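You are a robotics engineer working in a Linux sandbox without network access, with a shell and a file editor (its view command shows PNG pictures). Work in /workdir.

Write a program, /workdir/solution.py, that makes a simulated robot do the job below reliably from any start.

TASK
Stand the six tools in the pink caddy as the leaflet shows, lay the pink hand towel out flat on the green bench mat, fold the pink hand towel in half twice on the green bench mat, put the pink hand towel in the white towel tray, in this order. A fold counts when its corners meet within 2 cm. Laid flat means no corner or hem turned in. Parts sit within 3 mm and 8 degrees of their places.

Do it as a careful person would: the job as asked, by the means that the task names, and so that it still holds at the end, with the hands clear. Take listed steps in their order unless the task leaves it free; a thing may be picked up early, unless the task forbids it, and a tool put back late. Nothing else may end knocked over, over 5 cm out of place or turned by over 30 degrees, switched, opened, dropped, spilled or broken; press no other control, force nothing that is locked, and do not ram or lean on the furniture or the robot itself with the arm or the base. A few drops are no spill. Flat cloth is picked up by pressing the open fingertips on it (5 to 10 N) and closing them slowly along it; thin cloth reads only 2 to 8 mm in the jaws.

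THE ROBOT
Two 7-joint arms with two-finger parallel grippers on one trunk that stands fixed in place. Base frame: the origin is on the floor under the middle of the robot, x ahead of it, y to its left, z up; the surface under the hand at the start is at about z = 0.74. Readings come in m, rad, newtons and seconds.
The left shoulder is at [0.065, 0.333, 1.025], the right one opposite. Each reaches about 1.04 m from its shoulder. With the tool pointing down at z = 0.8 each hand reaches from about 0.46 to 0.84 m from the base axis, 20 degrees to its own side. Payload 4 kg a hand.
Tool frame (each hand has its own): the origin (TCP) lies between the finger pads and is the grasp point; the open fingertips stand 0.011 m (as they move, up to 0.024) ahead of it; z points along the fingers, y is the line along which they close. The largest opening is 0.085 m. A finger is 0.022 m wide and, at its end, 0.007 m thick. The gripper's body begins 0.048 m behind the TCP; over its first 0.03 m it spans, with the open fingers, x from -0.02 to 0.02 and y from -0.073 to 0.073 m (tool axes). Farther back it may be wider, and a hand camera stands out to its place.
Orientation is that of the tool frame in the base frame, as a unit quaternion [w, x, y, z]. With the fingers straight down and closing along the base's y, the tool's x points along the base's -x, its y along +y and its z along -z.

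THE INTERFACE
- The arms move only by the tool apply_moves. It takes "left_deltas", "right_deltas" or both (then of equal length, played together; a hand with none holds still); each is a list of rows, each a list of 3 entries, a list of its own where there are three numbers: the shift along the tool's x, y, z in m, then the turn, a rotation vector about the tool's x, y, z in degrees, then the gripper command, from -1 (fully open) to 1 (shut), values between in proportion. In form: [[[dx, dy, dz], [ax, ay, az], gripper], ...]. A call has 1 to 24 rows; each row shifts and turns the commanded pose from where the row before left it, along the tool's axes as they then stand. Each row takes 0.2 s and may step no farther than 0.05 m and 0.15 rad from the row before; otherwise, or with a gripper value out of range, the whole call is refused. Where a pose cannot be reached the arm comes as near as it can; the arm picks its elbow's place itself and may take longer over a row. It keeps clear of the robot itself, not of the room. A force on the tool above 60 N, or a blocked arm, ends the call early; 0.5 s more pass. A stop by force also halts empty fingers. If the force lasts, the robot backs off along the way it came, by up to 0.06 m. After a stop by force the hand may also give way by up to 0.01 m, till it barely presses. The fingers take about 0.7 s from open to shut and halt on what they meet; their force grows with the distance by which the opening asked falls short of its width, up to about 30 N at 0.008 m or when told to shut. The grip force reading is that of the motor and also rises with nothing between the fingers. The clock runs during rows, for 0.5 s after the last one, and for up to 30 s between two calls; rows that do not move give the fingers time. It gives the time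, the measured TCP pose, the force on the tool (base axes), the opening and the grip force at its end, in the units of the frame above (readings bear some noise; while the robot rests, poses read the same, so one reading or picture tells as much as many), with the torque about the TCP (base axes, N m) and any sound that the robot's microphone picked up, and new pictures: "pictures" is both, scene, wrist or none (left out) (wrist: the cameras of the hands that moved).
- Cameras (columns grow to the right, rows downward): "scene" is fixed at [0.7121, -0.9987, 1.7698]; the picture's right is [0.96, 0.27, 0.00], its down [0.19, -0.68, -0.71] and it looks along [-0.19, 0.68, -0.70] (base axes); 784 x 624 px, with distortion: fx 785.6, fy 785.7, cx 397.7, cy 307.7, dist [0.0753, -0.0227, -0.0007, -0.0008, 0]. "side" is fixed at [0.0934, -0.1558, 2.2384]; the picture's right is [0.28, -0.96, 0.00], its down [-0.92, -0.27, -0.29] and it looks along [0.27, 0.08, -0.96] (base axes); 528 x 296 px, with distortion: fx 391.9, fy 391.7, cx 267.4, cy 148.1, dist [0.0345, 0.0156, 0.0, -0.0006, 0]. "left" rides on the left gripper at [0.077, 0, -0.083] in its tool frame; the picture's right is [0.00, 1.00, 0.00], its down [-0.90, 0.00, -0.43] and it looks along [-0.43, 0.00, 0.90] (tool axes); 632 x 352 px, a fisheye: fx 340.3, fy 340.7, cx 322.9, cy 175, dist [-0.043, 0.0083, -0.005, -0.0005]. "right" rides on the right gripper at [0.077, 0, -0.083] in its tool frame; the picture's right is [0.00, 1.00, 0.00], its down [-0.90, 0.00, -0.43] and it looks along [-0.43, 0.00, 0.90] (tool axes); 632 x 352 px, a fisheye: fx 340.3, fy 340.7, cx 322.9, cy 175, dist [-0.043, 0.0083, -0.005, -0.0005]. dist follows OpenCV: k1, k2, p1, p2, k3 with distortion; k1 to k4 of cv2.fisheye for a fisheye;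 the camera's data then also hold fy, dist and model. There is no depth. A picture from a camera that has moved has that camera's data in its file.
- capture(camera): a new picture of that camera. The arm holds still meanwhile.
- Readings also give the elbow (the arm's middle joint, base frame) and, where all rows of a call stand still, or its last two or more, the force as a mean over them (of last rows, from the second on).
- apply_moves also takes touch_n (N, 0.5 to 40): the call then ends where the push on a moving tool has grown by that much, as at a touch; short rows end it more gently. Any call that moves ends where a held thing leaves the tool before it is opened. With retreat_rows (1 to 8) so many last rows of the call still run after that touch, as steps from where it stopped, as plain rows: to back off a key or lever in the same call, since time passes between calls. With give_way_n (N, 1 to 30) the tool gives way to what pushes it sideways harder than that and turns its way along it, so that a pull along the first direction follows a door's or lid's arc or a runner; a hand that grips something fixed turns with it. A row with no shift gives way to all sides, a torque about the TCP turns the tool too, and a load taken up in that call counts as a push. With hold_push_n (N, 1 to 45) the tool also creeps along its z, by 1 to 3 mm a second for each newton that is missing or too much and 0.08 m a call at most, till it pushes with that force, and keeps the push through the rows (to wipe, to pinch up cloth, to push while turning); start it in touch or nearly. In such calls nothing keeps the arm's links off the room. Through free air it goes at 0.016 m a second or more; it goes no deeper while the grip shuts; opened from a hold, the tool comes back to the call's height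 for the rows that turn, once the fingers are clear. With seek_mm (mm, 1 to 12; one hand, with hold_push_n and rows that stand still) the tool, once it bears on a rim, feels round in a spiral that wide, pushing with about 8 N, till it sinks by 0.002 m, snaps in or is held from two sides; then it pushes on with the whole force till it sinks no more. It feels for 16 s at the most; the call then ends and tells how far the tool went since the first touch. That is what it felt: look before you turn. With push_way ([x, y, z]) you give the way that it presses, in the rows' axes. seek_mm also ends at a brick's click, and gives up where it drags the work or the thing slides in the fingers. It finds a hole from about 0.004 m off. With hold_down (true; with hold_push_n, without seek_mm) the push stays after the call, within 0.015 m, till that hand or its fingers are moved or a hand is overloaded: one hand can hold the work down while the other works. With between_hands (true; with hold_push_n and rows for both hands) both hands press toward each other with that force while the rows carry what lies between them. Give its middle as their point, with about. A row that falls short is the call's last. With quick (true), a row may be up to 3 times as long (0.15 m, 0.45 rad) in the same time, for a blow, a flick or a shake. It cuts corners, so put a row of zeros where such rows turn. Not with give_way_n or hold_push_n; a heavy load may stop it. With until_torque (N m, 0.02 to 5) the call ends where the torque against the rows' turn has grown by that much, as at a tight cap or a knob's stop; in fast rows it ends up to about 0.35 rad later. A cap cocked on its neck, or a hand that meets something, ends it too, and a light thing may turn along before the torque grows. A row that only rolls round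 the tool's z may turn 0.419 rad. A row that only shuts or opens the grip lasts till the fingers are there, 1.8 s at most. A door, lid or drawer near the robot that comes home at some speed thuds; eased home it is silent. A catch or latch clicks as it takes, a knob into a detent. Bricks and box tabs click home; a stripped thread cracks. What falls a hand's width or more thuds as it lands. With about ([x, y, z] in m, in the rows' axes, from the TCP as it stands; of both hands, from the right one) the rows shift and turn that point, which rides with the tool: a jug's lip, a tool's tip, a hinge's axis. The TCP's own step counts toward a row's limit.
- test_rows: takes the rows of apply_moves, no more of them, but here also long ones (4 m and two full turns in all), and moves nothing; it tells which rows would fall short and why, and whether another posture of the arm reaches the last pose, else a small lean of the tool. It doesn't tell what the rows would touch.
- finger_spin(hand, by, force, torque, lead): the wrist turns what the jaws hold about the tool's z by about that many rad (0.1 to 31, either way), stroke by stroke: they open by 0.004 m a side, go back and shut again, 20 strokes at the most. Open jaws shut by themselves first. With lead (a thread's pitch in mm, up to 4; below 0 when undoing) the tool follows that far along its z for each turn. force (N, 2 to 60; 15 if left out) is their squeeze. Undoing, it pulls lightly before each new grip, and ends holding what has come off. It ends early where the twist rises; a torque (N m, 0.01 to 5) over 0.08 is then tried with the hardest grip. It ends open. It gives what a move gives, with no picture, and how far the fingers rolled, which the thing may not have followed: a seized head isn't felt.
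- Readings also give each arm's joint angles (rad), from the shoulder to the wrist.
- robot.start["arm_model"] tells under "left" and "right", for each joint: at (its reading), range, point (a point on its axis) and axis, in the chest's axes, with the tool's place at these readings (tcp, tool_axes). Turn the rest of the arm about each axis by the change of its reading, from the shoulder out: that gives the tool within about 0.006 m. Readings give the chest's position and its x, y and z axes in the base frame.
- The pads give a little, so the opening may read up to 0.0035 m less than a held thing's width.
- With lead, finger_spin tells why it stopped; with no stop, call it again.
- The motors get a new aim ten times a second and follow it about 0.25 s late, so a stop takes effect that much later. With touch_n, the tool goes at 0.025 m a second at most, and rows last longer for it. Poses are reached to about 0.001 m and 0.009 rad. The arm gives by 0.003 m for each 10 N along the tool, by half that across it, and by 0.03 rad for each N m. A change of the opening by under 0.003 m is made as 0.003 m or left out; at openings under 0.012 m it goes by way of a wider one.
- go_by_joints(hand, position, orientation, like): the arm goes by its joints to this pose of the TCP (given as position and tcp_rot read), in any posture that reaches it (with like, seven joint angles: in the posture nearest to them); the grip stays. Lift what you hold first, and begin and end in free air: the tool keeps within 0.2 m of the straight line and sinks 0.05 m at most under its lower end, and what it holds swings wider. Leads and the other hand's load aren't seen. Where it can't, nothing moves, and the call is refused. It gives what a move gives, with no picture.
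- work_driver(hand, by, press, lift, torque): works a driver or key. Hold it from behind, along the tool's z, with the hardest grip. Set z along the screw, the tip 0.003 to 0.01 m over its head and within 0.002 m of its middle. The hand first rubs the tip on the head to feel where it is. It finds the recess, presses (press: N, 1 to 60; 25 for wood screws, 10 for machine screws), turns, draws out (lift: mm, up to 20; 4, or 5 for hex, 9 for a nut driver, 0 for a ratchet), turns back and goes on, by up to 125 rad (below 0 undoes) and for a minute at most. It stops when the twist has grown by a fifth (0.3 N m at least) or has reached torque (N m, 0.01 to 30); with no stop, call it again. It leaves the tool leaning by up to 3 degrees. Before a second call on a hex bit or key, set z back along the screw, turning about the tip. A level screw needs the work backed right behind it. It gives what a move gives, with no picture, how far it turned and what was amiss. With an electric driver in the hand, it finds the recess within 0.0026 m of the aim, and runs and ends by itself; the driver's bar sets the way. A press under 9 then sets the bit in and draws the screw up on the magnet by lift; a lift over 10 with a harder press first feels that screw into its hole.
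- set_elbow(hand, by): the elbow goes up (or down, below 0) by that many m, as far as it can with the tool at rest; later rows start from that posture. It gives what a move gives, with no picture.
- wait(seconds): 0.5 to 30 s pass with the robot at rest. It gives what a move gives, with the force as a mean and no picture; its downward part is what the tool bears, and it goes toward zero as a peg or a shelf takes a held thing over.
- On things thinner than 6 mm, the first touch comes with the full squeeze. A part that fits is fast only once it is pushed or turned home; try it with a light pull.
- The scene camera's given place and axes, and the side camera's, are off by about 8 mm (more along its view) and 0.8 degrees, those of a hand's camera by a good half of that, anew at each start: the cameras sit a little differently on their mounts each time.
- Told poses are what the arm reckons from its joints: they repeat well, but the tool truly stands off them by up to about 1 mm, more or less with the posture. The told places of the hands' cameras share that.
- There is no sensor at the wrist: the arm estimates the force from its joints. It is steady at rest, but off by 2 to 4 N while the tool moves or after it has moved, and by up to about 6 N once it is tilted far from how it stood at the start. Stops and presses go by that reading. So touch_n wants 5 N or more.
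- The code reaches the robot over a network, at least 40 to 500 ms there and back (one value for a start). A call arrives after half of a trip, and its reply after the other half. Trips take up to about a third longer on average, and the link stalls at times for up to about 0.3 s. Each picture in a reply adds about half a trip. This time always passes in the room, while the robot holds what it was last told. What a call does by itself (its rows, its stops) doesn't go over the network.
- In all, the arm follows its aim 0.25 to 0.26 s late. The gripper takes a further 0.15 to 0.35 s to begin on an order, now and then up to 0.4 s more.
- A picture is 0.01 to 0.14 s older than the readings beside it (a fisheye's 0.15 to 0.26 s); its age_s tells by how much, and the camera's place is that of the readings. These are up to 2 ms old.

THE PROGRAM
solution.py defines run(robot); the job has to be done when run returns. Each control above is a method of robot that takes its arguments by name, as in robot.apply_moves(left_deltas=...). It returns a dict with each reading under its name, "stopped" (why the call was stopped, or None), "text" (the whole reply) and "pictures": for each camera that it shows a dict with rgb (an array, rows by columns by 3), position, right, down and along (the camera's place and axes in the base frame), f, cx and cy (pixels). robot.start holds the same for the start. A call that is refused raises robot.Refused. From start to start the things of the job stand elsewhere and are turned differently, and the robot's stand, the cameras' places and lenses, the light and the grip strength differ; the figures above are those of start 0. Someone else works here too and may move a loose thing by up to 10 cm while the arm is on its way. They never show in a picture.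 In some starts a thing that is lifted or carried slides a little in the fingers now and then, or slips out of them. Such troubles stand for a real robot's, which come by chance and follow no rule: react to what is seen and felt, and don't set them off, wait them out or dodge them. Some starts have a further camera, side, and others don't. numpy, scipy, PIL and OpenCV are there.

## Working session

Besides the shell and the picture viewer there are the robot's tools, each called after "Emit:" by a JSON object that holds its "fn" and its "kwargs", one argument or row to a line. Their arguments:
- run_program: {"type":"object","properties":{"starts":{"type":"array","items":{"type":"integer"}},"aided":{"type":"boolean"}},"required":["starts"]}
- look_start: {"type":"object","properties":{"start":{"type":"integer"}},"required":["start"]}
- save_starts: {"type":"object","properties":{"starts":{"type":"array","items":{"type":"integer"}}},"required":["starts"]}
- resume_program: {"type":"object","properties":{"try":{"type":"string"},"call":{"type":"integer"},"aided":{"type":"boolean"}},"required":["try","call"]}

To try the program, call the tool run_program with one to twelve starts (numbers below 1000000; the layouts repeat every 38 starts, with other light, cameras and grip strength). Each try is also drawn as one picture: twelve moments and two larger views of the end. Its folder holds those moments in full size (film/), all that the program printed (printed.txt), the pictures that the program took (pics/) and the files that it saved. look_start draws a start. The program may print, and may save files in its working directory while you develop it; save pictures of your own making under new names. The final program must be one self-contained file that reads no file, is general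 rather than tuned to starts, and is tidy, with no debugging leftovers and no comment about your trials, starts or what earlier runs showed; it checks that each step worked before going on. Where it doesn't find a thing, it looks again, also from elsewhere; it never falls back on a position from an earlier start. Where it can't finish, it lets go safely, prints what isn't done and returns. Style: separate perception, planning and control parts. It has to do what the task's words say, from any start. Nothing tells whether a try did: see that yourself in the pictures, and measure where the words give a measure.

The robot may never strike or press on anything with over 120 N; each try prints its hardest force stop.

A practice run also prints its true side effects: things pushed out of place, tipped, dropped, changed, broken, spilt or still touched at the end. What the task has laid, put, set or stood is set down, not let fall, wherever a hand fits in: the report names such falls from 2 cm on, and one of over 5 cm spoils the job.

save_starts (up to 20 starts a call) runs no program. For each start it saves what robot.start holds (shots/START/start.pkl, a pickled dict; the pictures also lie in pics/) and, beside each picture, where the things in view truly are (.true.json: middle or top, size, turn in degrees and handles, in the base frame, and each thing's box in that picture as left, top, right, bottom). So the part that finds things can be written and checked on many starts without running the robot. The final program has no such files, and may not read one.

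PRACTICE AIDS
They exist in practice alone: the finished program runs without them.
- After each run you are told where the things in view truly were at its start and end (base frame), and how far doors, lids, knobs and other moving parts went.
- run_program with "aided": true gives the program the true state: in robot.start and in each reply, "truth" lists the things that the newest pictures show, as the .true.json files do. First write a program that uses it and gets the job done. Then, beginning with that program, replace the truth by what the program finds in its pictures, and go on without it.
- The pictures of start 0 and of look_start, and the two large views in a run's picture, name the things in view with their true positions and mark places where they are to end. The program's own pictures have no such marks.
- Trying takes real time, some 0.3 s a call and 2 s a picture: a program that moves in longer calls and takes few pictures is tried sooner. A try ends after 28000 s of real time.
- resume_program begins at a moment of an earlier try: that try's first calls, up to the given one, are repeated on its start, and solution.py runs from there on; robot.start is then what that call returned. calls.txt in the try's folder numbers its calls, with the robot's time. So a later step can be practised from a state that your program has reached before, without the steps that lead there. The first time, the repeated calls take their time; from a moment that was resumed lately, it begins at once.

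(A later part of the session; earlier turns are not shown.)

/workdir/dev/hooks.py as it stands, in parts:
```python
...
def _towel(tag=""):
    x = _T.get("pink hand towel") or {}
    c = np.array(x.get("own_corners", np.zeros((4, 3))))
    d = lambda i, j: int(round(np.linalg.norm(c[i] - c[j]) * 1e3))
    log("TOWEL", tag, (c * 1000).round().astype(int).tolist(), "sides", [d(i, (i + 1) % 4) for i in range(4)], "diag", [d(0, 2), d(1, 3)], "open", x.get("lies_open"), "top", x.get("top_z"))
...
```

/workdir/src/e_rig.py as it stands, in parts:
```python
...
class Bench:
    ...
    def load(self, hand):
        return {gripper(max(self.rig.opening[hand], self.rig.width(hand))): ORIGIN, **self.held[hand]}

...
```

```bash
cd /workdir && cut -c1-230 runs/043_start26/log.txt | grep -v "track\|route gap" | head -90; cat runs/043_start26/printed.txt
```

```text
   0.0     1 mat [ 0.485 -0.07   0.74 ] yaw 0.0 z [0. 0. 1.]
   8.7     8   #1 go_by   | r [0.4053, -0.4002, 1.0406] e=[ 0.3 -0.2  0.6] [-0.1 -0.1 -0.4] F=[0.3, -1.1, 0.5] w=0.0851 gf=0.0  
  18.3    15   #2 go_by   | l [0.4634, 0.2602, 1.0628] e=[-0.3  0.2 -0. ] [ 0.1  0.1 -0.2] F=[0.0, -0.1, -0.1] w=0.0851 gf=0.0  
  18.3    17   #3 capture left
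  18.3    19 find caddy [0.5529 0.1641 0.74  ] yaw 170.7 z [0. 0. 1.] TRUE [0.549, 0.162, 0.76] yaw 170.0 tilt 0 z [0.74, 0.78]
  18.3    21 find parts board [0.3263 0.2222 0.74  ] yaw -84.9 z [0. 0. 1.] TRUE [0.325, 0.221, 0.752] yaw -85.0 tilt 0 z [0.74, 0.764]
  21.8    23   #4 go_by   | l [0.5526, 0.164, 0.9116] e=[ 0.3 -0.1 -0.4] [ 0.1 -0.   0.1] F=[0.4, -0.9, 0.3] w=0.0851 gf=0.0  
  21.8    24   #5 capture left
  27.1    27   #6 go_by   | l [0.5527, 0.1644, 0.9121] e=[-0.1 -0.3  0.1] [-0.1  0.1 -0.3] F=[1.2, -0.4, -0.1] w=0.0851 gf=0.1  
  27.1    29   #7 capture left
  32.3    32   #8 go_by   | l [0.5537, 0.1647, 0.9124] e=[0.3 0.4 0.4] [ 0.2  0.  -0. ] F=[0.4, -0.2, 0.5] w=0.0851 gf=0.0  
  32.3    34   #9 capture left
  32.3    34 calibrate [ 5.   2.2  3.2  2.1 -3.6 -1.5 -4.  -2.1  2.9  4.7 -0.6  7.1] 925 / 1058
  33.8    35   #10 apply 1  | r [0.4101, -0.4005, 1.0393] e=[ 0.4  0.1 -0.7] [ 0.  -0.1 -0.3] F=[0.7, 0.3, 1.0] w=0.0851 gf=0.0  
  43.9    41   #11 go_by   | l [0.5041, -0.0708, 1.1475] e=[-0.1 -0.2  0.4] [0.2 0.  0. ] F=[-0.4, 0.2, 1.7] w=0.0851 gf=0.0  
  43.9    43   #12 capture left
  43.9    44 TOWEL look [[451, -45, 743], [399, -153, 744], [603, -122, 743], [562, 69, 745]] sides [120, 206, 195, 159] diag [170, 275] open 0.45 top 0.808
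  43.9    44 SHEET [[376, -6], [344, -152], [615, -160], [576, 78]] sides [149. 271. 241. 217.] dent 13.0 blunt [ 9.  7. 11. 18.] area 0.450
  43.9    44 mat [ 0.485 -0.07   0.74 ] yaw 0.0 z [0. 0. 1.]
  43.9    48 tray [ 0.4745 -0.335   0.74  ] yaw 63.0 z [0. 0. 1.] {'name': 'towel tray', 'top': [0.474, -0.334, 0.744], 'size': [0.209, 0.259], 'yaw': -118.0}
  43.9    54 CARRY right [ 0.5706 -0.1404  0.7634] yaw 92 cost 0.0 left [0.5353 0.0403 0.7634] yaw 115 cost 0.0 way 3 end [ 0.5634 -0.0351] kind L1
  49.8    57   #13 apply 1  | l [0.5041, -0.0707, 1.1473] e=[-0.1 -0.1  0.2] [0.2 0.  0. ] F=[-0.4, 0.1, 1.6] w=0.0503 gf=0.1 | r [0.4101, -0.4006, 1.0396] e=[ 0.4 -0.  -0.4] [-0.1 -0.1  0.2] F=[-0.8, 0.4, 0.5] w=0.0503 gf=0.2  
  54.9    61   #14 go_by   | l [0.5354, 0.1197, 0.9305] e=[ 0.1 -0.6 -0.5] [0.1 0.1 0.2] F=[0.6, -1.1, 1.8] w=0.0503 gf=0.1  
  61.6    66   #15 go_by   | r [0.5708, -0.2201, 0.9311] e=[0.2 0.3 0.1] [-0.   0.2  0.1] F=[-0.6, 0.7, 1.2] w=0.0503 gf=0.0  
  63.7    69   #16 apply 7  | l [0.5356, 0.0397, 0.8239] e=[ 0.3 -0.6  0.5] [0.1 0.1 0.2] F=[-0.1, -1.6, 0.6] w=0.0503 gf=0.1 | r [0.5703, -0.1401, 0.8232] e=[-0.3  0.3 -0.2] [-0.   0.2  0.1] F=[-2.1, 0.1, 0.3] w=0.0503 gf=0.0  
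  65.0    70   #17 apply 3  | l [0.5355, 0.0399, 0.7776] e=[ 0.2 -0.4  0.2] [-0.2 -0.   0.2] F=[-0.7, -1.0, 2.4] w=0.0503 gf=0.1 | r [0.5703, -0.1402, 0.7772] e=[-0.3  0.2 -0.2] [-0.   0.2  0.1] F=[-0.9, 0.1, -2.0] w=0.0503 gf=0.1
  67.0    75   #18 apply 5 {'touch_n': 10} | l [0.5358, 0.0401, 0.7652] e=[0. 0. 0.] [0. 0. 0.] F=[-1.5, 0.6, 2.9] w=0.0503 gf=0.0 | r [0.5707, -0.1396, 0.7684] e=[0. 0. 0.] [0. 0. 0.] F=[-1.8, -0.1, 3.4] w=0.0503 gf=0.6 stopped i
  68.7    80   #19 apply 5 {'hold_push_n': 8} | l [0.5358, 0.0402, 0.7644] e=[ 0.   0.1 -0.8] [0.1 0.1 0. ] F=[-1.0, -0.8, 7.8] w=0.0503 gf=0.3 | r [0.5709, -0.1399, 0.7673] e=[ 0.2 -0.3 -1.1] [ 0.1 -0.1  0. ] F=[-1.2, 1.4, 8.7] w
  72.2    91   #20 apply 5 {'hold_push_n': 8} | l [0.5369, 0.039, 0.7677] e=[ 1.1 -1.1  2.5] [0.3 0.1 0. ] F=[0.8, 1.1, 9.3] w=0.0044 gf=34.6 | r [0.572, -0.14, 0.7706] e=[ 1.3 -0.4  2.2] [ 0.3 -0.2 -0.3] F=[-0.7, -0.1, 7.9] w=0.0
  73.9   100   #21 apply 5  | l [0.535, 0.0404, 0.77] e=[-0.8  0.3 -3.2] [ 0.1 -0.2  0. ] F=[1.3, -1.4, -0.3] w=0.0044 gf=34.7 | r [0.571, -0.1406, 0.7749] e=[ 0.3 -1.  -1.5] [ 0.  -0.  -0.3] F=[-0.9, 1.4, 0.7] w=0.0087 gf=32.7  
  79.0   121   #22 apply 22  | l [0.1818, 0.0359, 1.0833] e=[-0.3 -1.2 -2.7] [ 0.1 -0.2 -0.2] F=[1.4, 0.7, -2.3] w=0.0044 gf=34.3 | r [0.1924, -0.1502, 1.0839] e=[0. 0. 0.] [0. 0. 0.] F=[-1.0, 0.4, -0.6] w=0.0087 gf=33.5  
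  80.7   128   #23 apply 9 {'touch_n': 5} | l [0.1814, 0.0448, 1.0836] e=[0. 0. 0.] [0. 0. 0.] F=[1.3, -5.8, -0.7] w=0.0044 gf=34.6 | r [0.1926, -0.1579, 1.0849] e=[0. 0. 0.] [0. 0. 0.] F=[-1.8, 1.1, 0.6] w=0.0087 gf=33.4 stopped 
  86.2   151   #24 apply 24  | l [0.5574, 0.0632, 0.7871] e=[-0.8  0.  -1.9] [-0.4  0.2  0.1] F=[0.2, -1.0, -0.1] w=0.0044 gf=34.5 | r [0.5689, -0.1353, 0.7887] e=[ 0.4 -1.9 -0.3] [-0.1  0.6 -0.1] F=[-0.1, 0.4, 0.8] w=0.0087 gf=33
  87.1   156   #25 apply 1  | l [0.5581, 0.063, 0.7729] e=[-0.1 -0.2 -0.1] [-0.2  0.2  0.1] F=[0.8, -0.9, 1.6] w=0.0044 gf=35.0 | r [0.5694, -0.135, 0.774] e=[ 0.9 -1.6  1. ] [-0.1  0.6 -0.1] F=[-1.4, 0.4, 2.1] w=0.0087 gf=33.4  
  88.7   163   #26 apply 4 {'touch_n': 7} | l [0.5582, 0.0628, 0.7683] e=[0. 0. 0.] [0. 0. 0.] F=[0.7, 0.0, 4.6] w=0.0044 gf=35.4 | r [0.5695, -0.1347, 0.7717] e=[0. 0. 0.] [0. 0. 0.] F=[-0.8, 0.0, 3.0] w=0.0087 gf=33.1 stopped in
  91.2   171   #27 apply 9 {'hold_push_n': 6} | l [0.5814, 0.0642, 0.7639] e=[0. 0. 0.] [0. 0. 0.] F=[-1.6, -0.5, 3.2] w=0.0557 gf=0.1 | r [0.5929, -0.1334, 0.766] e=[0. 0. 0.] [0. 0. 0.] F=[-2.6, 0.6, 3.9] w=0.0557 gf=1.0  
  92.9   178   #28 apply 5 {'hold_push_n': 6} | l [0.6064, 0.0651, 0.7633] e=[ 0.  -0.4 -0.6] [-0.  -0.   0.1] F=[-2.9, -1.7, 6.3] w=0.056 gf=1.1 | r [0.6181, -0.1323, 0.7655] e=[ 0.2 -0.2 -0.5] [0. 0. 0.] F=[-2.4, -0.1, 6.4] w=0.
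  94.4   182   #29 apply 4  | l [0.6073, 0.0655, 0.8206] e=[ 0.9 -0.  -3.3] [0.1 0.1 0. ] F=[0.8, 0.5, 0.0] w=0.0557 gf=0.1 | r [0.618, -0.1322, 0.8228] e=[ 0.1 -0.1 -3.2] [ 0.4 -0.1  0. ] F=[0.1, -1.0, -0.2] w=0.0553 gf=0.0  
  96.5   184   #30 apply 7  | l [0.6069, 0.1441, 0.9289] e=[ 0.5 -1.4 -2.1] [ 0.1 -0.1  0.1] F=[0.4, -0.2, 0.7] w=0.0557 gf=0.1 | r [0.6171, -0.2126, 0.9278] e=[-0.8 -0.5 -3.2] [ 0.3 -0.2  0. ] F=[0.0, 0.1, 0.7] w=0.0553 gf=0.0  
 103.1   190   #31 go_by   | r [0.4052, -0.3999, 1.0398] e=[ 0.2  0.1 -0.2] [ 0. -0. -0.] F=[0.3, -0.9, 1.1] w=0.0553 gf=0.0  
 104.6   193   #32 apply 1  | l [0.6063, 0.1448, 0.9285] e=[-0.1 -0.7 -2.5] [ 0.1 -0.2 -0. ] F=[1.0, -0.5, 0.2] w=0.0851 gf=0.1  
 111.0   199   #33 go_by   | l [0.4848, -0.0401, 1.1468] e=[ 0.3 -0.1 -0.3] [ 0.1 -0.1 -0.1] F=[0.8, 0.6, 0.8] w=0.0851 gf=0.1  
 111.0   201   #34 capture left
 111.0   201 TOWEL look [[278, 70, 743], [303, -207, 743], [644, -121, 743], [636, 83, 746]] sides [278, 352, 204, 358] diag [413, 442] open 0.92 top 0.766
 111.0   201 SHEET [[276, 66], [297, -203], [644, -147], [635, 87]] sides [270. 352. 234. 360.] dent 11.5 blunt [4. 7. 4. 4.] area 0.898
 111.0   202 CARRY left [0.3147 0.0521 0.7634] yaw -88 cost 0.0 right [ 0.3353 -0.184   0.7634] yaw -77 cost 0.0 way 183 end [ 0.368  -0.0453] kind L1
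 114.1   204   #35 apply 1  | l [0.4849, -0.04, 1.1469] e=[ 0.4  0.  -0.2] [ 0.1 -0.1 -0.1] F=[0.8, 0.6, 0.8] w=0.0503 gf=0.0 | r [0.4049, -0.4004, 1.0398] e=[-0.1 -0.4 -0.2] [ 0.  -0.1 -0. ] F=[0.6, -0.3, 1.7] w=0.05 gf=0.0  
 119.4   209   #36 go_by   | l [0.3144, 0.1325, 0.9307] e=[-0.3  0.4 -0.3] [0.  0.  0.3] F=[0.7, -1.4, -1.0] w=0.0503 gf=0.0  
 124.0   214   #37 go_by   | r [0.3352, -0.264, 0.9311] e=[-0.1  0.   0.1] [-0.2 -0.  -0.1] F=[-1.2, -0.6, 1.0] w=0.05 gf=0.1  
 126.2   216   #38 apply 7  | l [0.3146, 0.0521, 0.8229] e=[-0.1 -0.  -0.5] [0.  0.  0.2] F=[1.2, -1.7, 1.7] w=0.0503 gf=0.1 | r [0.3354, -0.1841, 0.8236] e=[ 0.1 -0.1  0.2] [ 0.  0. -0.] F=[-0.6, 0.1, 0.5] w=0.05 gf=0.0  
 127.6   218   #39 apply 3  | l [0.3141, 0.0524, 0.7773] e=[-0.6  0.3 -0.1] [0.  0.  0.2] F=[-1.5, -1.9, 1.9] w=0.0503 gf=0.1 | r [0.3349, -0.1844, 0.7773] e=[-0.4 -0.4 -0.1] [ 0.  0. -0.] F=[-0.2, 0.8, 1.2] w=0.05 gf=0.0  
 129.3   221   #40 apply 5 {'touch_n': 10} | l [0.3148, 0.0519, 0.7644] e=[ 0.1 -0.2  3. ] [-0.1 -0.1  0.2] F=[-2.1, 0.9, 9.4] w=0.0503 gf=0.6 | r [0.3356, -0.1837, 0.7642] e=[0.3 0.3 2.8] [-0.1 -0.1 -0.1] F=[-1.2, 0.5, 8.2] w=0.0
 131.0   224   #41 apply 5 {'hold_push_n': 8} | l [0.3148, 0.0518, 0.7645] e=[ 0.1 -0.3  3.1] [-0.2 -0.   0.2] F=[-2.1, 1.0, 8.6] w=0.0503 gf=1.0 | r [0.3356, -0.1837, 0.7642] e=[0.3 0.3 2.8] [-0.1 -0.1 -0.1] F=[-1.3, 0.4, 8.1] w=
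 135.3   237   #42 apply 5 {'hold_push_n': 8} | l [0.3147, 0.0517, 0.7675] e=[0. 0. 0.] [0. 0. 0.] F=[1.0, 0.1, 8.5] w=0.004 gf=34.1 | r [0.3355, -0.1836, 0.7674] e=[0. 0. 0.] [0. 0. 0.] F=[-0.8, -0.2, 9.2] w=0.0044 gf=34.9  
 137.0   243   #43 apply 5  | l [0.3145, 0.0517, 0.7721] e=[-0.2  0.  -3.4] [0.1 0.1 0. ] F=[-0.1, -0.6, 0.0] w=0.004 gf=34.3 | r [0.3353, -0.1836, 0.7728] e=[-0.2  0.  -2.6] [0.1 0.1 0.2] F=[0.6, 0.5, -0.4] w=0.0044 gf=35.1  
 142.1   265   #44 apply 22  | l [0.6832, 0.0902, 1.0804] e=[0. 0. 0.] [0. 0. 0.] F=[-0.3, -0.7, -1.2] w=0.004 gf=34.6 | r [0.6965, -0.1481, 1.0801] e=[0. 0. 0.] [0. 0. 0.] F=[-1.0, -0.5, -0.1] w=0.004 gf=34.9  
 143.4   271   #45 apply 3 {'touch_n': 5} | l [0.6814, 0.0949, 1.0851] e=[-0.4 -1.7 -0.1] [ 0.  -0.1 -0.2] F=[0.7, -0.9, -0.8] w=0.004 gf=34.9 | r [0.6945, -0.1519, 1.0856] e=[-0.4  1.2  0.4] [0.2 0.  0.4] F=[-0.6, 2.0, -0.1] w=0.
 149.2   292   #46 apply 24  | l [0.361, 0.0765, 0.7731] e=[-0.5 -3.   0.1] [-0.2 -0.2 -0.2] F=[-1.2, -2.3, 0.1] w=0.004 gf=34.6 | r [0.3738, -0.1679, 0.7739] e=[-0.8  2.3  0.9] [-0.   0.2  0.2] F=[-1.2, 0.3, 0.8] w=0.004 gf=34.6 
 150.8   297   #47 apply 4 {'touch_n': 7} | l [0.3613, 0.0767, 0.7683] e=[0. 0. 0.] [0. 0. 0.] F=[-0.8, -1.1, 4.1] w=0.004 gf=35.1 | r [0.3746, -0.1672, 0.7681] e=[0. 0. 0.] [0. 0. 0.] F=[-1.8, 0.2, 2.6] w=0.004 gf=35.2 stopped in
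 153.3   304   #48 apply 9 {'hold_push_n': 6} | l [0.3373, 0.0751, 0.7637] e=[0. 0. 0.] [0. 0. 0.] F=[2.0, -0.4, 4.0] w=0.0557 gf=0.6 | r [0.3493, -0.1686, 0.7638] e=[0. 0. 0.] [0. 0. 0.] F=[0.7, 0.0, 3.0] w=0.0557 gf=0.5  
 155.0   310   #49 apply 5 {'hold_push_n': 6} | l [0.3129, 0.0736, 0.7635] e=[ 0.6 -0.2 -0.2] [-0.1 -0.1  0. ] F=[2.3, -0.6, 5.0] w=0.056 gf=1.1 | r [0.3254, -0.1699, 0.7632] e=[ 1.1  0.  -0.6] [-0.2  0.2 -0. ] F=[1.2, 0.2, 5.8] w
 156.6   313   #50 apply 4  | l [0.3111, 0.0745, 0.8215] e=[-1.2  0.7 -2.2] [0. 0. 0.] F=[0.8, 0.3, -1.3] w=0.0557 gf=0.1 | r [0.3244, -0.1702, 0.8215] e=[ 0.1 -0.3 -2.3] [-0.   0.2  0.1] F=[-0.4, 2.3, -1.3] w=0.0557 gf=0.0  
 158.7   314   #51 apply 7  | l [0.3115, 0.1542, 0.9284] e=[-0.8  0.4 -2.6] [ 0.1 -0.2 -0.1] F=[0.6, -2.7, 1.6] w=0.0557 gf=0.1 | r [0.324, -0.2501, 0.9287] e=[-0.3 -0.2 -2.3] [0.1 0.2 0.1] F=[-0.2, 0.9, 0.4] w=0.0557 gf=0.1  
 162.7   318   #52 go_by   | r [0.4051, -0.4002, 1.0403] e=[ 0.1 -0.2  0.3] [-0.   0.2  0.1] F=[-0.9, 0.0, 1.1] w=0.0557 gf=0.1  
 164.2   320   #53 apply 1  | l [0.3116, 0.154, 0.9284] e=[-0.7  0.2 -2.6] [ 0.1 -0.1 -0.1] F=[0.2, -2.0, 0.4] w=0.0851 gf=0.1  
 169.2   325   #54 go_by   | l [0.4847, -0.0402, 1.1469] e=[ 0.2 -0.2 -0.2] [-0.1 -0.1 -0. ] F=[0.7, 0.5, -0.7] w=0.0851 gf=0.0  
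 169.2   326   #55 capture left
 171.4   328   #56 go_by   | l [0.4104, -0.0414, 1.1874] e=[-0.5  0.3  0.1] [-0.1  0.1 -0.2] F=[1.7, 1.6, 1.9] w=0.0851 gf=0.1  
 171.4   331   #57 capture left
 171.4   331 TOWEL look [[282, 86, 745], [299, -188, 744], [654, -174, 743], [640, 104, 747]] sides [275, 355, 278, 358] diag [454, 449] open 1.0 top 0.747
 171.4   331 SHEET [[282, 84], [302, -186], [656, -172], [641, 104]] sides [270. 354. 276. 359.] dent 5.6 blunt [1. 1. 3. 3.] area 0.982
 171.4   332 CARRY left [0.3024 0.0628 0.7618] yaw 93 cost 0.0 right [ 0.3192 -0.1628  0.7618] yaw 93 cost 0.0 way 2.7062475548820273 end 0 kind F1
 174.0   334   #58 apply 1  | l [0.4108, -0.0415, 1.1871] e=[-0.1  0.2 -0.2] [-0.1 -0.1 -0.2] F=[1.2, 1.5, 1.2] w=0.0503 gf=0.0 | r [0.4051, -0.3998, 1.0399] e=[ 0.1  0.2 -0.1] [ 0.   0.1 -0. ] F=[-0.7, -1.0, 0.0] w=0.0503 gf=0.1 
 179.8   339   #59 go_by   | l [0.3023, 0.143, 0.9314] e=[-0.1  0.2  0.4] [ 0.2 -0.1  0.2] F=[0.7, -1.3, 0.6] w=0.0503 gf=0.1  
 186.9   345   #60 go_by   | r [0.3195, -0.243, 0.9307] e=[ 0.3 -0.2 -0.3] [-0.   0.  -0.3] F=[-0.9, 0.8, -0.1] w=0.0503 gf=0.0  
 189.1   348   #61 apply 7  | l [0.302, 0.0627, 0.8217] e=[-0.4 -0.1 -0.1] [ 0.1 -0.1  0.2] F=[1.3, -2.2, 0.8] w=0.0503 gf=0.0 | r [0.3191, -0.1624, 0.8215] e=[-0.1  0.4 -0.3] [-0.1 -0.1 -0.3] F=[0.7, 0.5, -0.5] w=0.0503 gf=0.0  
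 190.4   350   #62 apply 3  | l [0.3023, 0.0627, 0.7762] e=[-0.1 -0.1  0.4] [ 0.1 -0.1  0.2] F=[0.4, 0.2, 0.4] w=0.0503 gf=0.1 | r [0.3192, -0.1631, 0.7757] e=[-0.  -0.3 -0.1] [-0.1 -0.1 -0.3] F=[0.3, -0.8, -1.3] w=0.0503 gf=0.0  
 192.3   353   #63 apply 5 {'touch_n': 10} | l [0.3025, 0.063, 0.7631] e=[0. 0. 0.] [0. 0. 0.] F=[-0.7, -1.9, 0.9] w=0.0503 gf=0.1 | r [0.3195, -0.1629, 0.7631] e=[0. 0. 0.] [0. 0. 0.] F=[1.2, -1.0, 1.8] w=0.0507 gf=0.4 stopped in
 194.1   358   #64 apply 5 {'hold_push_n': 8} | l [0.3027, 0.0628, 0.7627] e=[ 0.2 -0.2 -0.4] [-0.1  0.1 -0. ] F=[-0.6, -0.3, 8.2] w=0.0507 gf=1.6 | r [0.3197, -0.1628, 0.7627] e=[ 0.2  0.1 -0.4] [-0.2 -0.   0. ] F=[0.0, -1.9, 9.1
 201.7   391   #65 apply 5 {'hold_push_n': 8} | l [0.303, 0.0617, 0.7668] e=[0. 0. 0.] [0. 0. 0.] F=[1.8, 0.0, 7.9] w=0.0047 gf=35.0 | r [0.3213, -0.1616, 0.767] e=[0. 0. 0.] [0. 0. 0.] F=[-0.2, 1.8, 8.3] w=0.0072 gf=19.0  
 203.9   401   #66 apply 5  | l [0.3023, 0.0633, 0.7713] e=[0. 0. 0.] [0. 0. 0.] F=[0.6, -1.2, 0.9] w=0.0044 gf=34.6 | r [0.3196, -0.1627, 0.7718] e=[0. 0. 0.] [0. 0. 0.] F=[-1.4, 1.2, 1.4] w=0.0047 gf=34.6  
 203.9   401 TOWEL hang [[301, 86, 752], [320, -181, 757], [630, -175, 743], [621, 103, 747]] sides [268, 310, 278, 320] diag [420, 414] open 0.93 top 0.771
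 209.4   422   #67 apply 24  | l [0.5681, 0.087, 0.8009] e=[-0.5 -0.2 -0.9] [0.3 0.2 0.1] F=[0.3, -3.6, 0.6] w=0.0044 gf=35.1 | r [0.5847, -0.1379, 0.8005] e=[-0.7  0.4 -1.3] [ 0.2  0.  -0. ] F=[1.6, -0.2, 0.0] w=0.0047 gf=34.6  
 210.4   426   #68 apply 1  | l [0.5719, 0.0878, 0.7893] e=[-0.1  0.3 -0.7] [-0.2  0.1  0.1] F=[0.2, -0.8, 0.0] w=0.0044 gf=34.6 | r [0.5884, -0.1377, 0.7886] e=[-0.4  0.3 -1.4] [ 0.1 -0.1 -0. ] F=[-1.6, 0.0, 1.3] w=0.0047 gf=34.4
 210.4   426 TOWEL laid [[569, 111, 770], [588, -155, 774], [628, -176, 743], [620, 102, 747]] sides [267, 55, 278, 57] diag [294, 260] open 0.52 top 0.788
 212.5   430   #69 apply 4  | l [0.5717, 0.0881, 0.7894] e=[-0.3  0.6 -0.6] [-0.1  0.1  0.1] F=[-0.7, -0.6, 0.4] w=0.0296 gf=0.1 | r [0.5884, -0.1381, 0.7888] e=[-0.4 -0.1 -1.2] [-0.2  0.3 -0. ] F=[-1.9, 0.3, 0.6] w=0.0296 gf=0.1 
 214.4   436   #70 apply 6  | l [0.6163, 0.0901, 0.784] e=[-0.7  0.5 -1. ] [-0.2  0.1 -0. ] F=[-0.3, -0.5, 0.3] w=0.0296 gf=0.1 | r [0.6332, -0.1362, 0.7832] e=[-0.5 -0.3 -1.8] [-0.3  0.3 -0. ] F=[-0.4, -0.5, -0.3] w=0.0296 gf=0.1
 215.7   438   #71 apply 3  | l [0.6316, 0.0911, 0.7996] e=[-0.3  0.8 -0.4] [-0.1  0.1  0.1] F=[0.1, -0.1, 0.1] w=0.0296 gf=0.0 | r [0.6481, -0.1354, 0.7985] e=[-0.6 -0.2 -1.5] [-0.2  0.2 -0. ] F=[-1.1, -0.4, 0.3] w=0.0296 gf=0.0 
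 217.2   440   #72 apply 4  | l [0.6315, 0.0906, 0.8596] e=[-0.4  0.3 -0.4] [-0.1  0.1  0.1] F=[0.0, -1.1, 0.0] w=0.0296 gf=0.1 | r [0.6482, -0.1353, 0.8592] e=[-0.5 -0.1 -0.8] [-0.1  0.2 -0. ] F=[-0.7, -0.9, 0.6] w=0.0296 gf=0.0 
 219.3   441   #73 apply 6  | l [0.6316, 0.1705, 0.9305] e=[-0.3  0.2 -0.5] [-0.1  0.2  0.1] F=[-1.4, -0.3, 1.2] w=0.0296 gf=0.0 | r [0.648, -0.2149, 0.9291] e=[-0.7  0.3 -1.9] [-0.2 -0.  -0. ] F=[-0.8, 0.3, -0.8] w=0.0296 gf=0.1 
```

```bash
cd /workdir && cut -c1-250 runs/043_start26/log.txt | grep -v "track\|route gap" | sed -n '91,140p' | cut -c1-200; ls runs/043_start26 runs/043_start26/film
```

```text
 226.1   446   #74 go_by   | r [0.4052, -0.3997, 1.0398] e=[ 0.2  0.3 -0.2] [ 0.2 -0.1  0.1] F=[1.1, -1.7, 0.4] w=0.0296 gf=0.1  
 227.8   448   #75 apply 1  | l [0.6317, 0.1703, 0.9303] e=[-0.2 -0.  -0.7] [-0.1  0.1  0.1] F=[-2.3, -1.1, -0.5] w=0.0851 gf=0.1  
 234.2   453   #76 go_by   | l [0.4845, -0.0397, 1.1474] e=[0.  0.3 0.3] [ 0.2 -0.1  0. ] F=[1.4, -1.0, 0.5] w=0.0851 gf=0.1  
 234.2   454   #77 capture left
 234.2   455 TOWEL look [[611, 113, 764], [641, -157, 758], [628, -176, 743], [620, 102, 747]] sides [272, 27, 278, 22] diag [290, 260] open 0.53 top 0.764
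 234.2   455 SHEET [[442, 97], [465, -178], [646, -174], [616, 121]] sides [276. 181. 296. 176.] dent 12.8 blunt [ 3.  1. 16.  3.] area 0.511
 234.2   455 CARRY right [ 0.5537 -0.159   0.7632] yaw -175 cost 0.0 way 95.33940037227865 end 0 kind F2
 236.2   456   #78 apply 1  | r [0.4047, -0.4, 1.0396] e=[-0.3  0.  -0.4] [ 0.2 -0.1  0.1] F=[-1.3, -1.0, -0.7] w=0.0496 gf=0.1  
 240.0   459   #79 go_by   | l [0.4049, 0.2599, 1.0399] e=[-0.1 -0.1 -0.1] [ 0.1 -0.2  0.2] F=[0.1, -1.4, -0.4] w=0.0851 gf=0.1  
 242.5   461   #80 go_by   | r [0.5539, -0.1591, 0.9305] e=[ 0.2 -0.1 -0.5] [0.  0.3 0. ] F=[0.0, 0.6, -1.3] w=0.0496 gf=0.1  
 244.2   463   #81 apply 5  | r [0.5536, -0.1589, 0.823] e=[-0.1  0.1 -0.2] [0. 0. 0.] F=[-0.9, 1.6, 0.5] w=0.0496 gf=0.0  
 245.5   464   #82 apply 3  | r [0.5535, -0.1591, 0.777] e=[-0.2 -0.1 -0.2] [0. 0. 0.] F=[1.1, -0.5, -0.3] w=0.0496 gf=0.1  
 247.2   467   #83 apply 5 {'touch_n': 10} | r [0.554, -0.1589, 0.7647] e=[0.3 0.1 3.5] [-0.1  0.1  0. ] F=[-3.3, 0.4, 8.0] w=0.05 gf=1.2  
 248.9   470   #84 apply 5 {'hold_push_n': 8} | r [0.554, -0.1589, 0.7647] e=[0.3 0.1 3.5] [-0.1  0.   0.1] F=[-3.3, 0.4, 7.8] w=0.05 gf=1.1  
 252.5   479   #85 apply 5 {'hold_push_n': 8} | r [0.555, -0.1573, 0.7682] e=[0. 0. 0.] [0. 0. 0.] F=[-2.5, 2.3, 9.1] w=0.0076 gf=20.9  
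 254.2   483   #86 apply 5  | r [0.5537, -0.1584, 0.7715] e=[0. 0. 0.] [0. 0. 0.] F=[-0.7, 0.9, 1.9] w=0.0072 gf=18.7  
 254.2   483 TOWEL hang [[618, 96, 750], [633, -174, 769], [611, -191, 743], [622, 83, 747]] sides [271, 38, 274, 14] diag [287, 258] open 0.5 top 0.782
 258.7   496   #87 apply 19  | r [0.5356, 0.0332, 0.7984] e=[-0.1 -0.4 -0.6] [ 0.  -0.2  0.1] F=[-1.2, 1.1, 0.6] w=0.0068 gf=18.3  
 258.7   496 TOWEL laid [[619, 93, 748], [612, 77, 790], [598, 3, 773], [623, 80, 745]] sides [45, 77, 86, 14] diag [96, 46] open 0.27 top 0.808
 260.6   501   #88 apply 4  | r [0.5359, 0.0331, 0.7989] e=[ 0.2 -0.5 -0.1] [ 0.1 -0.2  0.1] F=[-1.0, 1.3, 0.9] w=0.03 gf=0.0  
 262.5   505   #89 apply 6  | r [0.5315, 0.0784, 0.7941] e=[-0.   0.   0.1] [ 0.  -0.2  0.1] F=[-1.1, 0.6, -1.4] w=0.03 gf=0.0  
 263.8   506   #90 apply 3  | r [0.5299, 0.0929, 0.8092] e=[-0.2 -0.4  0.2] [ 0.  -0.2  0.1] F=[0.1, 0.6, -1.4] w=0.03 gf=0.1  
 265.1   507   #91 apply 3  | r [0.5307, 0.0924, 0.8688] e=[ 0.6 -0.9 -0.2] [ 0.1 -0.2  0.1] F=[-1.6, 0.3, 0.0] w=0.03 gf=0.0  
 266.4   509   #92 apply 3  | r [0.5314, 0.0917, 0.9249] e=[ 0.7 -0.7  0.9] [-0.   0.1 -0. ] F=[-1.5, 0.7, 0.0] w=0.03 gf=0.0  
 269.9   511   #93 go_by   | r [0.405, -0.4011, 1.0404] e=[ 0.  -1.1  0.4] [ 0.1 -0.   0. ] F=[-0.2, 0.5, 1.0] w=0.03 gf=0.1  
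 273.6   515   #94 go_by   | l [0.484, -0.0404, 1.147] e=[-0.5 -0.4 -0.1] [ 0.1 -0.1  0. ] F=[-1.2, -0.6, 1.1] w=0.0851 gf=0.1  
 273.6   516   #95 capture left
 273.6   516 TOWEL look [[619, 93, 747], [611, 96, 754], [602, 86, 766], [623, 80, 743]] sides [11, 18, 32, 14] diag [26, 23] open 0.28 top 0.773
 273.6   516 SHEET [[444, 73], [458, -63], [632, -53], [618, 103]] sides [136. 174. 156. 177.] dent 5.8 blunt [3. 4. 4. 9.] area 0.258
 273.6   516 CARRY right [ 0.5426 -0.0126  0.7678] yaw 3 cost 0.0 way -117.00000000006301 end [ 0.4776 -0.3288] kind L4
 275.8   518   #96 apply 1  | r [0.4054, -0.4006, 1.0403] e=[ 0.4 -0.6  0.3] [ 0.1 -0.1  0. ] F=[-0.4, 1.2, 0.4] w=0.0699 gf=0.1  
 279.5   520   #97 go_by   | l [0.4055, 0.2604, 1.0401] e=[0.5 0.4 0.1] [-0.1 -0.   0.1] F=[0.9, -0.1, 0.7] w=0.0851 gf=0.0  
 287.3   526   #98 go_by   | r [0.5427, -0.0123, 0.9306] e=[ 0.1  0.3 -0.4] [ 0.1  0.1 -0.2] F=[-0.7, 0.8, 0.3] w=0.0699 gf=0.0  
 288.8   528   #99 apply 4  | r [0.5434, -0.0128, 0.828] e=[ 0.8 -0.2  0.2] [ 0.1  0.1 -0.1] F=[-0.3, -0.8, 0.0] w=0.0699 gf=0.0  
 290.1   529   #100 apply 3  | r [0.5428, -0.0128, 0.7814] e=[ 0.2 -0.2 -0.4] [-0.   0.1 -0.1] F=[0.2, 0.9, -0.9] w=0.0699 gf=0.0  
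 291.8   532   #101 apply 5 {'touch_n': 10} | r [0.5431, -0.0116, 0.7685] e=[0.5 1.  2.7] [-0.2 -0.  -0.1] F=[-2.5, -0.1, 5.8] w=0.0705 gf=1.1  
 293.6   537   #102 apply 5 {'hold_push_n': 8} | r [0.5432, -0.0114, 0.7677] e=[0.6 1.2 1.9] [-0.5 -0.1 -0.2] F=[-3.2, 0.2, 8.0] w=0.0709 gf=2.2  
 297.6   553   #103 apply 5 {'hold_push_n': 8} | r [0.5437, -0.0103, 0.7761] e=[0. 0. 0.] [0. 0. 0.] F=[-1.2, 2.2, 7.4] w=0.0163 gf=31.4  
 299.4   559   #104 apply 5  | r [0.5427, -0.0125, 0.7795] e=[0. 0. 0.] [0. 0. 0.] F=[0.2, 1.6, 2.2] w=0.0163 gf=31.4  
 302.1   568   #105 apply 10  | r [0.5543, -0.1776, 0.8535] e=[-0.5 -0.2 -0.5] [ 0.1 -0.1  0.2] F=[-1.0, 1.4, -0.7] w=0.016 gf=30.1  
 302.1   568 TOWEL hang [[632, -203, 749], [630, -195, 754], [637, -175, 786], [624, -212, 747]] sides [10, 38, 55, 12] diag [47, 19] open 0.14 top 0.862
 305.6   582   #106 apply 14  | r [0.4771, -0.3287, 0.791] e=[-0.5  0.1  1. ] [-0.2 -0.2  0.2] F=[-1.4, 0.2, 4.2] w=0.016 gf=29.9  
 305.6   582 TOWEL laid [[586, -307, 752], [584, -300, 759], [571, -308, 767], [582, -308, 747]] sides [10, 17, 23, 6] diag [21, 15] open 0.2 top 0.799
 307.4   591   #107 apply 4 {'touch_n': 7} | r [0.4778, -0.3286, 0.7862] e=[0. 0. 0.] [0. 0. 0.] F=[-1.1, 0.7, 4.4] w=0.016 gf=30.1 stopped in row 4 (right hand): the force on the tool changed 
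 309.9   601   #108 apply 9 {'hold_push_n': 6} | r [0.461, -0.36, 0.7773] e=[0. 0. 0.] [0. 0. 0.] F=[1.0, -0.4, 0.8] w=0.0752 gf=0.6  
 311.2   604   #109 apply 3  | r [0.4604, -0.3604, 0.8374] e=[-0.6 -0.4  0.1] [-0.  -0.1 -0. ] F=[0.1, -0.1, 0.6] w=0.0752 gf=0.0  
 312.8   605   #110 apply 4  | r [0.4601, -0.3604, 0.9152] e=[-0.3  0.  -0.3] [0. 0. 0.] F=[-0.8, 0.5, -1.1] w=0.0752 gf=0.2  
 320.8   611   #111 go_by   | r [0.4048, -0.4001, 1.04] e=[-0.2 -0.1  0. ] [-0.  -0.   0.1] F=[0.0, 1.0, -0.9] w=0.0752 gf=0.2  
 325.7   615   #112 go_by   | l [0.4057, -0.2173, 1.1377] e=[-0.5 -0.5  0.4] [ 0.  -0.2 -0. ] F=[0.6, 0.7, 0.8] w=0.0851 gf=0.1  
 325.7   617   #113 capture left
runs/043_start26:
calls.txt
d012_carry.pkl
d012_towel.pkl
d034_carry.pkl
d034_towel.pkl
d057_carry.pkl
d057_towel.pkl
d077_carry.pkl
d077_towel.pkl
d095_carry.pkl
d095_towel.pkl
d113_towel.pkl
film
film.png
log.txt
pics
printed.txt
solution.py

runs/043_start26/film:
00_0s.png
01_27s.png
02_50s.png
03_67s.png
04_86s.png
05_103s.png
06_135s.png
07_163s.png
08_202s.png
09_240s.png
10_287s.png
11_326s.png
```

View /workdir/runs/043_start26/film.png

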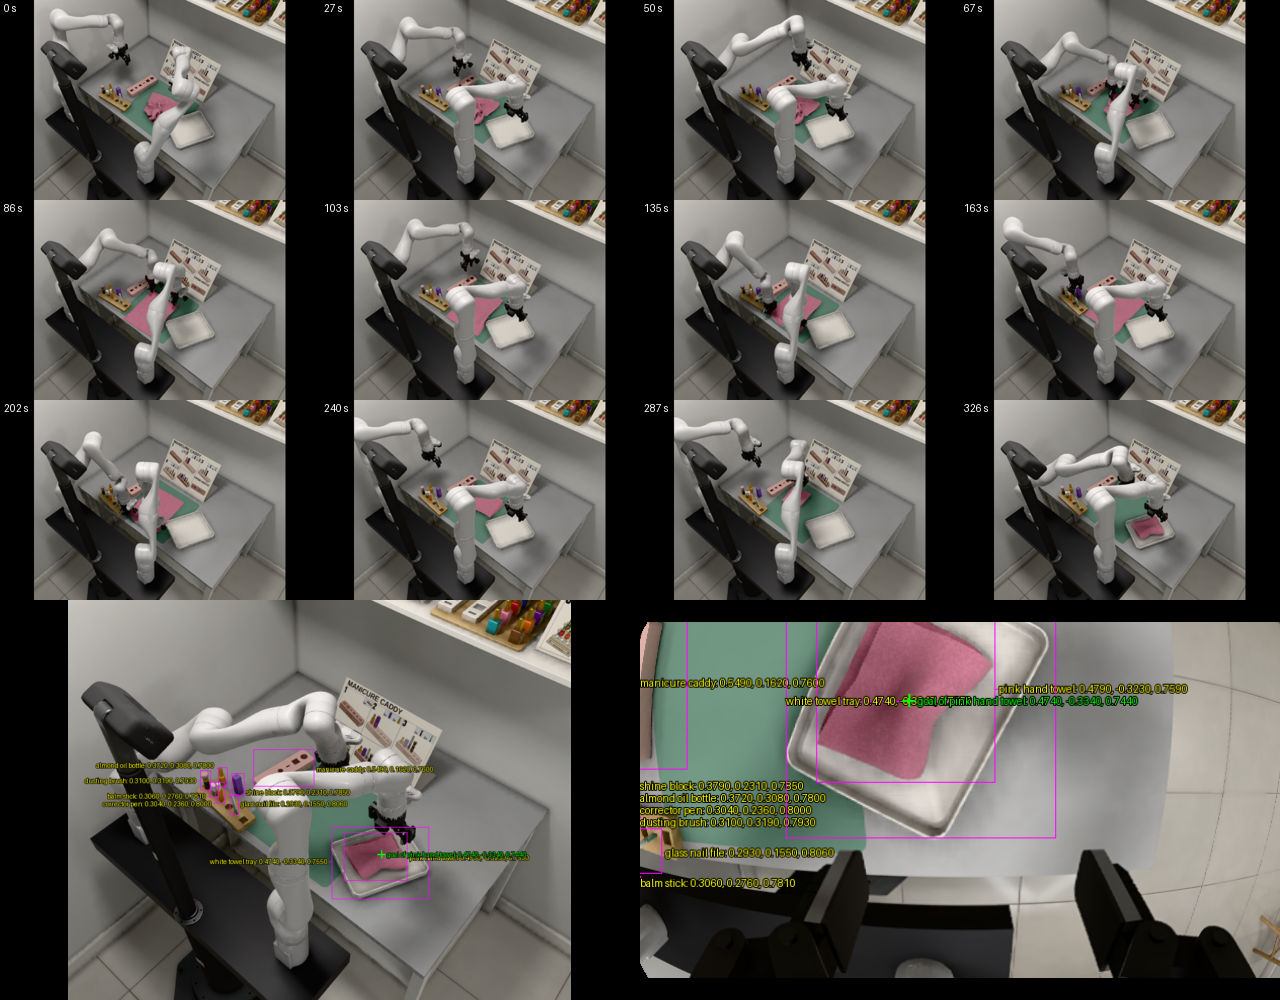

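```bash
cd /workdir && python - <<'P'
import pickle,glob
for f in sorted(glob.glob('runs/043_start26/d*_towel.pkl')):
    d=pickle.load(open(f,'rb')); t=d['truth']
    print(f[-14:], [(n[:12],t[n]['centre'],t[n].get('yaw')) for n in t if 'board' in n or 'file' in n or 'block' in n])
print(d['things'])
P
cat src/d_plan.py | sed -n 1,150p
```

```text
d012_towel.pkl [('shine block', [0.379, 0.231, 0.785], 175.0), ('glass nail f', [0.331, 0.159, 0.806], -85.0), ('left manicur', [0.325, 0.221, 0.752], -85.0)]
d034_towel.pkl [('shine block', [0.379, 0.231, 0.785], 175.0), ('glass nail f', [0.331, 0.159, 0.806], -85.0), ('left manicur', [0.325, 0.221, 0.752], -85.0)]
d057_towel.pkl [('shine block', [0.379, 0.231, 0.785], 175.0), ('glass nail f', [0.293, 0.155, 0.806], -95.0), ('left manicur', [0.301, 0.216, 0.752], -95.0)]
d077_towel.pkl [('shine block', [0.379, 0.231, 0.785], 175.0), ('glass nail f', [0.293, 0.155, 0.806], -95.0), ('left manicur', [0.301, 0.216, 0.752], -95.0)]
d095_towel.pkl [('shine block', [0.379, 0.231, 0.785], 175.0), ('glass nail f', [0.293, 0.155, 0.806], -95.0), ('left manicur', [0.301, 0.216, 0.752], -95.0)]
d113_towel.pkl [('shine block', [0.379, 0.231, 0.785], 175.0), ('glass nail f', [0.293, 0.155, 0.806], -95.0), ('left manicur', [0.301, 0.216, 0.752], -95.0)]
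{'bench mat': (array([ 0.485, -0.07 ,  0.74 ]), array([[1., 0., 0.],
       [0., 1., 0.],
       [0., 0., 1.]])), 'caddy': (array([0.54886536, 0.16199214, 0.74      ]), array([[-0.98724207, -0.15922656,  0.        ],
       [ 0.15922656, -0.98724207,  0.        ],
       [ 0.        ,  0.        ,  1.        ]])), 'parts board': (array([0.3263051 , 0.22223373, 0.74      ]), array([[ 0.08888482,  0.99604191,  0.        ],
       [-0.99604191,  0.08888482,  0.        ],
       [ 0.        ,  0.        ,  1.        ]])), 'almond oil bottle': (array([0.372, 0.308, 0.74 ]), array([[-0.2923717 , -0.95630476,  0.        ],
       [ 0.95630476, -0.2923717 ,  0.        ],
       [ 0.        ,  0.        ,  1.        ]])), 'shine block': (array([0.379, 0.231, 0.74 ]), array([[-0.9961947 , -0.08715574,  0.        ],
       [ 0.08715574, -0.9961947 ,  0.        ],
       [ 0.        ,  0.        ,  1.        ]])), 'dusting brush': (array([0.316, 0.323, 0.744]), array([[ 0.08715574,  0.9961947 ,  0.        ],
       [-0.9961947 ,  0.08715574,  0.        ],
       [ 0.        ,  0.        ,  1.        ]])), 'glass nail file': (array([0.331, 0.159, 0.744]), array([[ 0.08715574,  0.9961947 ,  0.        ],
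       [-0.9961947 ,  0.08715574,  0.        ],
       [ 0.        ,  0.        ,  1.        ]])), 'balm stick': (array([0.32 , 0.281, 0.744]), array([[ 0.08715574,  0.9961947 ,  0.        ],
       [-0.9961947 ,  0.08715574,  0.        ],
       [ 0.        ,  0.        ,  1.        ]])), 'corrector pen': (array([0.325, 0.241, 0.744]), array([[ 0.08715574,  0.9961947 ,  0.        ],
       [-0.9961947 ,  0.08715574,  0.        ],
       [ 0.        ,  0.        ,  1.        ]])), 'towel tray': (array([ 0.4745, -0.335 ,  0.74  ]), array([[ 0.4539905 , -0.89100652,  0.        ],
       [ 0.89100652,  0.4539905 ,  0.        ],
       [ 0.        ,  0.        ,  1.        ]]))}


# ---------------------------------------------------------------- keeping clear

AMPLE = 0.03
CEILING = BENCH_Z + CADDY_FLOOR + max(tool.height for tool in TOOLS) + 0.025
ORIGIN = Pose(np.zeros(3))


def lowest(load, pose):
    """The height of the lowest point of a load (shapes with their poses in the hand's frame)."""
    return min((pose @ place).to_world(shape.wireframe)[:, 2].min() for shape, place in load.items())


def gap_between(shape, pose, other, other_pose):
    """The least distance between two things, up to AMPLE."""
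    relative = other_pose.inverse() @ pose
    points = relative.to_world(shape.wireframe)
    low, high = other.wireframe.min(axis=0) - 0.05, other.wireframe.max(axis=0) + 0.05
    points = points[((points > low) & (points < high)).all(axis=1)]
    if not len(points):
        return AMPLE
    return min(AMPLE, other.gaps(points).min(), shape.gaps(relative.to_local(other.wireframe)).min())


class Surroundings:
    """What one arm has to keep clear of: things, furniture and the other arm."""

    def __init__(self, arm, things, other_arm=None, other_joints=None):
        self.arm, self.mat, self.things = arm, things[MAT], without(things)
        self.other_balls = other_arm and other_arm.balls(other_joints)
        self.other_hand = other_arm and other_arm.forward(other_joints)[0]

    def fixed_gap(self, points, radii=0.0):
        return min((FURNITURE.gaps(self.mat.to_local(points)) - radii).min(), (ROBOT_STAND.gaps(points) - radii).min())

    def gap(self, pose, load, q=None, ignore=()):
        """The least distance from the hand and its load, and with q from the arm, to anything."""
        gaps = [AMPLE]
        for shape, place in load.items():
            gaps.append(self.fixed_gap((pose @ place).to_world(shape.wireframe)))
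            gaps += [gap_between(shape, pose @ place, *thing) for thing in self.things.items() if thing[0] not in ignore]
            if self.other_hand:
                gaps.append(gap_between(shape, pose @ place, gripper(FULL_OPENING), self.other_hand))
        if q is not None:
            centres, radii = self.arm.balls(q)
            gaps.append(self.fixed_gap(centres[4:], radii[4:]))
            if self.other_balls:
                gaps.append(gap_of_balls((centres, radii), self.other_balls))
        return min(gaps)

    def leaflet_gap(self, pose, load):
        return min(LEAFLET_SPACE.gaps(self.mat.to_local((pose @ place).to_world(shape.wireframe))).min()
                   for shape, place in load.items())

    def ascent(self, pose, load, extra=0.0):
        """Poses that lead from this one up to where the hand and its load pass over everything."""
        rise = CEILING + extra - lowest(load, pose)
        heights = np.linspace(0, rise, math.ceil(rise / 0.025) + 1)[1:] if rise > 0.005 else []
        return [self.arm.within_reach(pose.raised(height)) for height in heights]


def gap_of_balls(first, second):
    distances = np.linalg.norm(first[0][:, None] - second[0][None], axis=-1)
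    return (distances - first[1][:, None] - second[1][None]).min()


@dataclass
class Route:
    """Straight moves up, a swing of the joints (or a straight move) to above the goal, straight moves down."""
    up: list
    over: Pose
    posture: np.ndarray
    down: list
    gap: float
    straight: bool


def plan_route(around, start, q, goal, load):
    """The clearest way from the start, with the joints at q, to the goal; None if there is none."""
    arm, best = around.arm, None
    for swing, extra in itertools.product((0.0, 0.5, -0.5), (0.0, 0.04, 0.1)):
        up, down = around.ascent(start, load, extra), ([goal] + around.ascent(goal, load, extra))[::-1]
        lifted, posture = [q] + (arm.follow(q, up) or []), arm.posture(down[0], swing)
        if posture is None or arm.follow(posture, down[1:]) is None:
            continue
        count = math.ceil(np.abs(posture - lifted[-1]).max() / 0.15) + 2
        gap = AMPLE
        for q_now in np.linspace(lifted[-1], posture, count)[1:]:
            pose = arm.forward(q_now)[0]
            gap = min(gap, around.gap(pose, load, q_now), lowest(load, pose) - BENCH_Z - 0.05,
                      max(around.leaflet_gap(pose, load), 0.0) + 0.008)
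        if best is None or gap > best.gap + 0.003:
            best = Route(up, down[0], posture, down[1:], gap, np.abs(posture - lifted[-1]).max() < 0.25)
        if gap > 0.012:
            break
    return best


def plan_journey(around, start, q, goal, load):
    """A clear route to the goal, or two by way of the open air over the mat; else None."""
    def clear(route):
        return route is not None and route.gap > 0.002

    direct = plan_route(around, start, q, goal, load)
    if clear(direct):
        return [direct]
    side = np.sign(around.arm.shoulder[1])
    for y, x, share in itertools.product((0.2, 0.05), (-0.05, 0.05), (0.0, 1.0)):
        stop = Pose(around.mat.p + [x, side * y, 0.3], start.toward(goal, share).R)
        first = plan_route(around, start, q, stop, load)
        second = plan_route(around, first.over, first.posture, goal, load) if clear(first) else None
        if clear(second):
            return [first, second]
    return None


def plan_look(around, target, yaw, height, pitch=0.0):
    """A hand pose from which its camera sees the target from so high, clear of the fingers."""
    load = {gripper(FULL_OPENING): ORIGIN}
    toward_middle = unit(around.mat.p + [-0.1, 0.1, 0] - at_height(target, BENCH_Z))
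    for retreat, lean in itertools.product((0.0, 0.04, 0.08, 0.14, 0.22), (0, 10, -10, 20)):
        R = hand_axes(yaw, pitch + lean)
        ray = R @ rot("y", -17) @ UP
        pose = Pose(at_height(target, BENCH_Z) + ray * height / ray[2] - R @ CAMERA_ON_HAND + retreat * toward_middle, R)
        pose = pose.raised(max(0.0, CEILING - lowest(load, pose)))
        q = around.arm.posture(pose)
        if q is not None and around.arm.joint_margin(q) > 0.1 and q[3] > 0.3:
            if min(around.gap(pose, load, q), around.leaflet_gap(pose, load) + 0.01) > 0.02:
                return pose
    return None


# ---------------------------------------------------------------- gripping and standing tools

PLAY, PAD_LENGTH = 0.014, 0.025
BEST_MERIT = 0.02


@dataclass
class Grip:
    """The hand's turn and pitch against a tool, and how far from its foot the fingertips end."""
    turn: float
    pitch: float
    height: float

    def span(self, tool, length):
        """How far the tool reaches along the fingers' line, over that length from the fingertips up."""
        pieces = [solid for solid in tool.solids if solid.z1 > self.height and solid.z0 < self.height + length]
        return np.concatenate([solid.corners[:, :2] @ hand_axes(self.turn)[:2, 1] for solid in pieces])
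```

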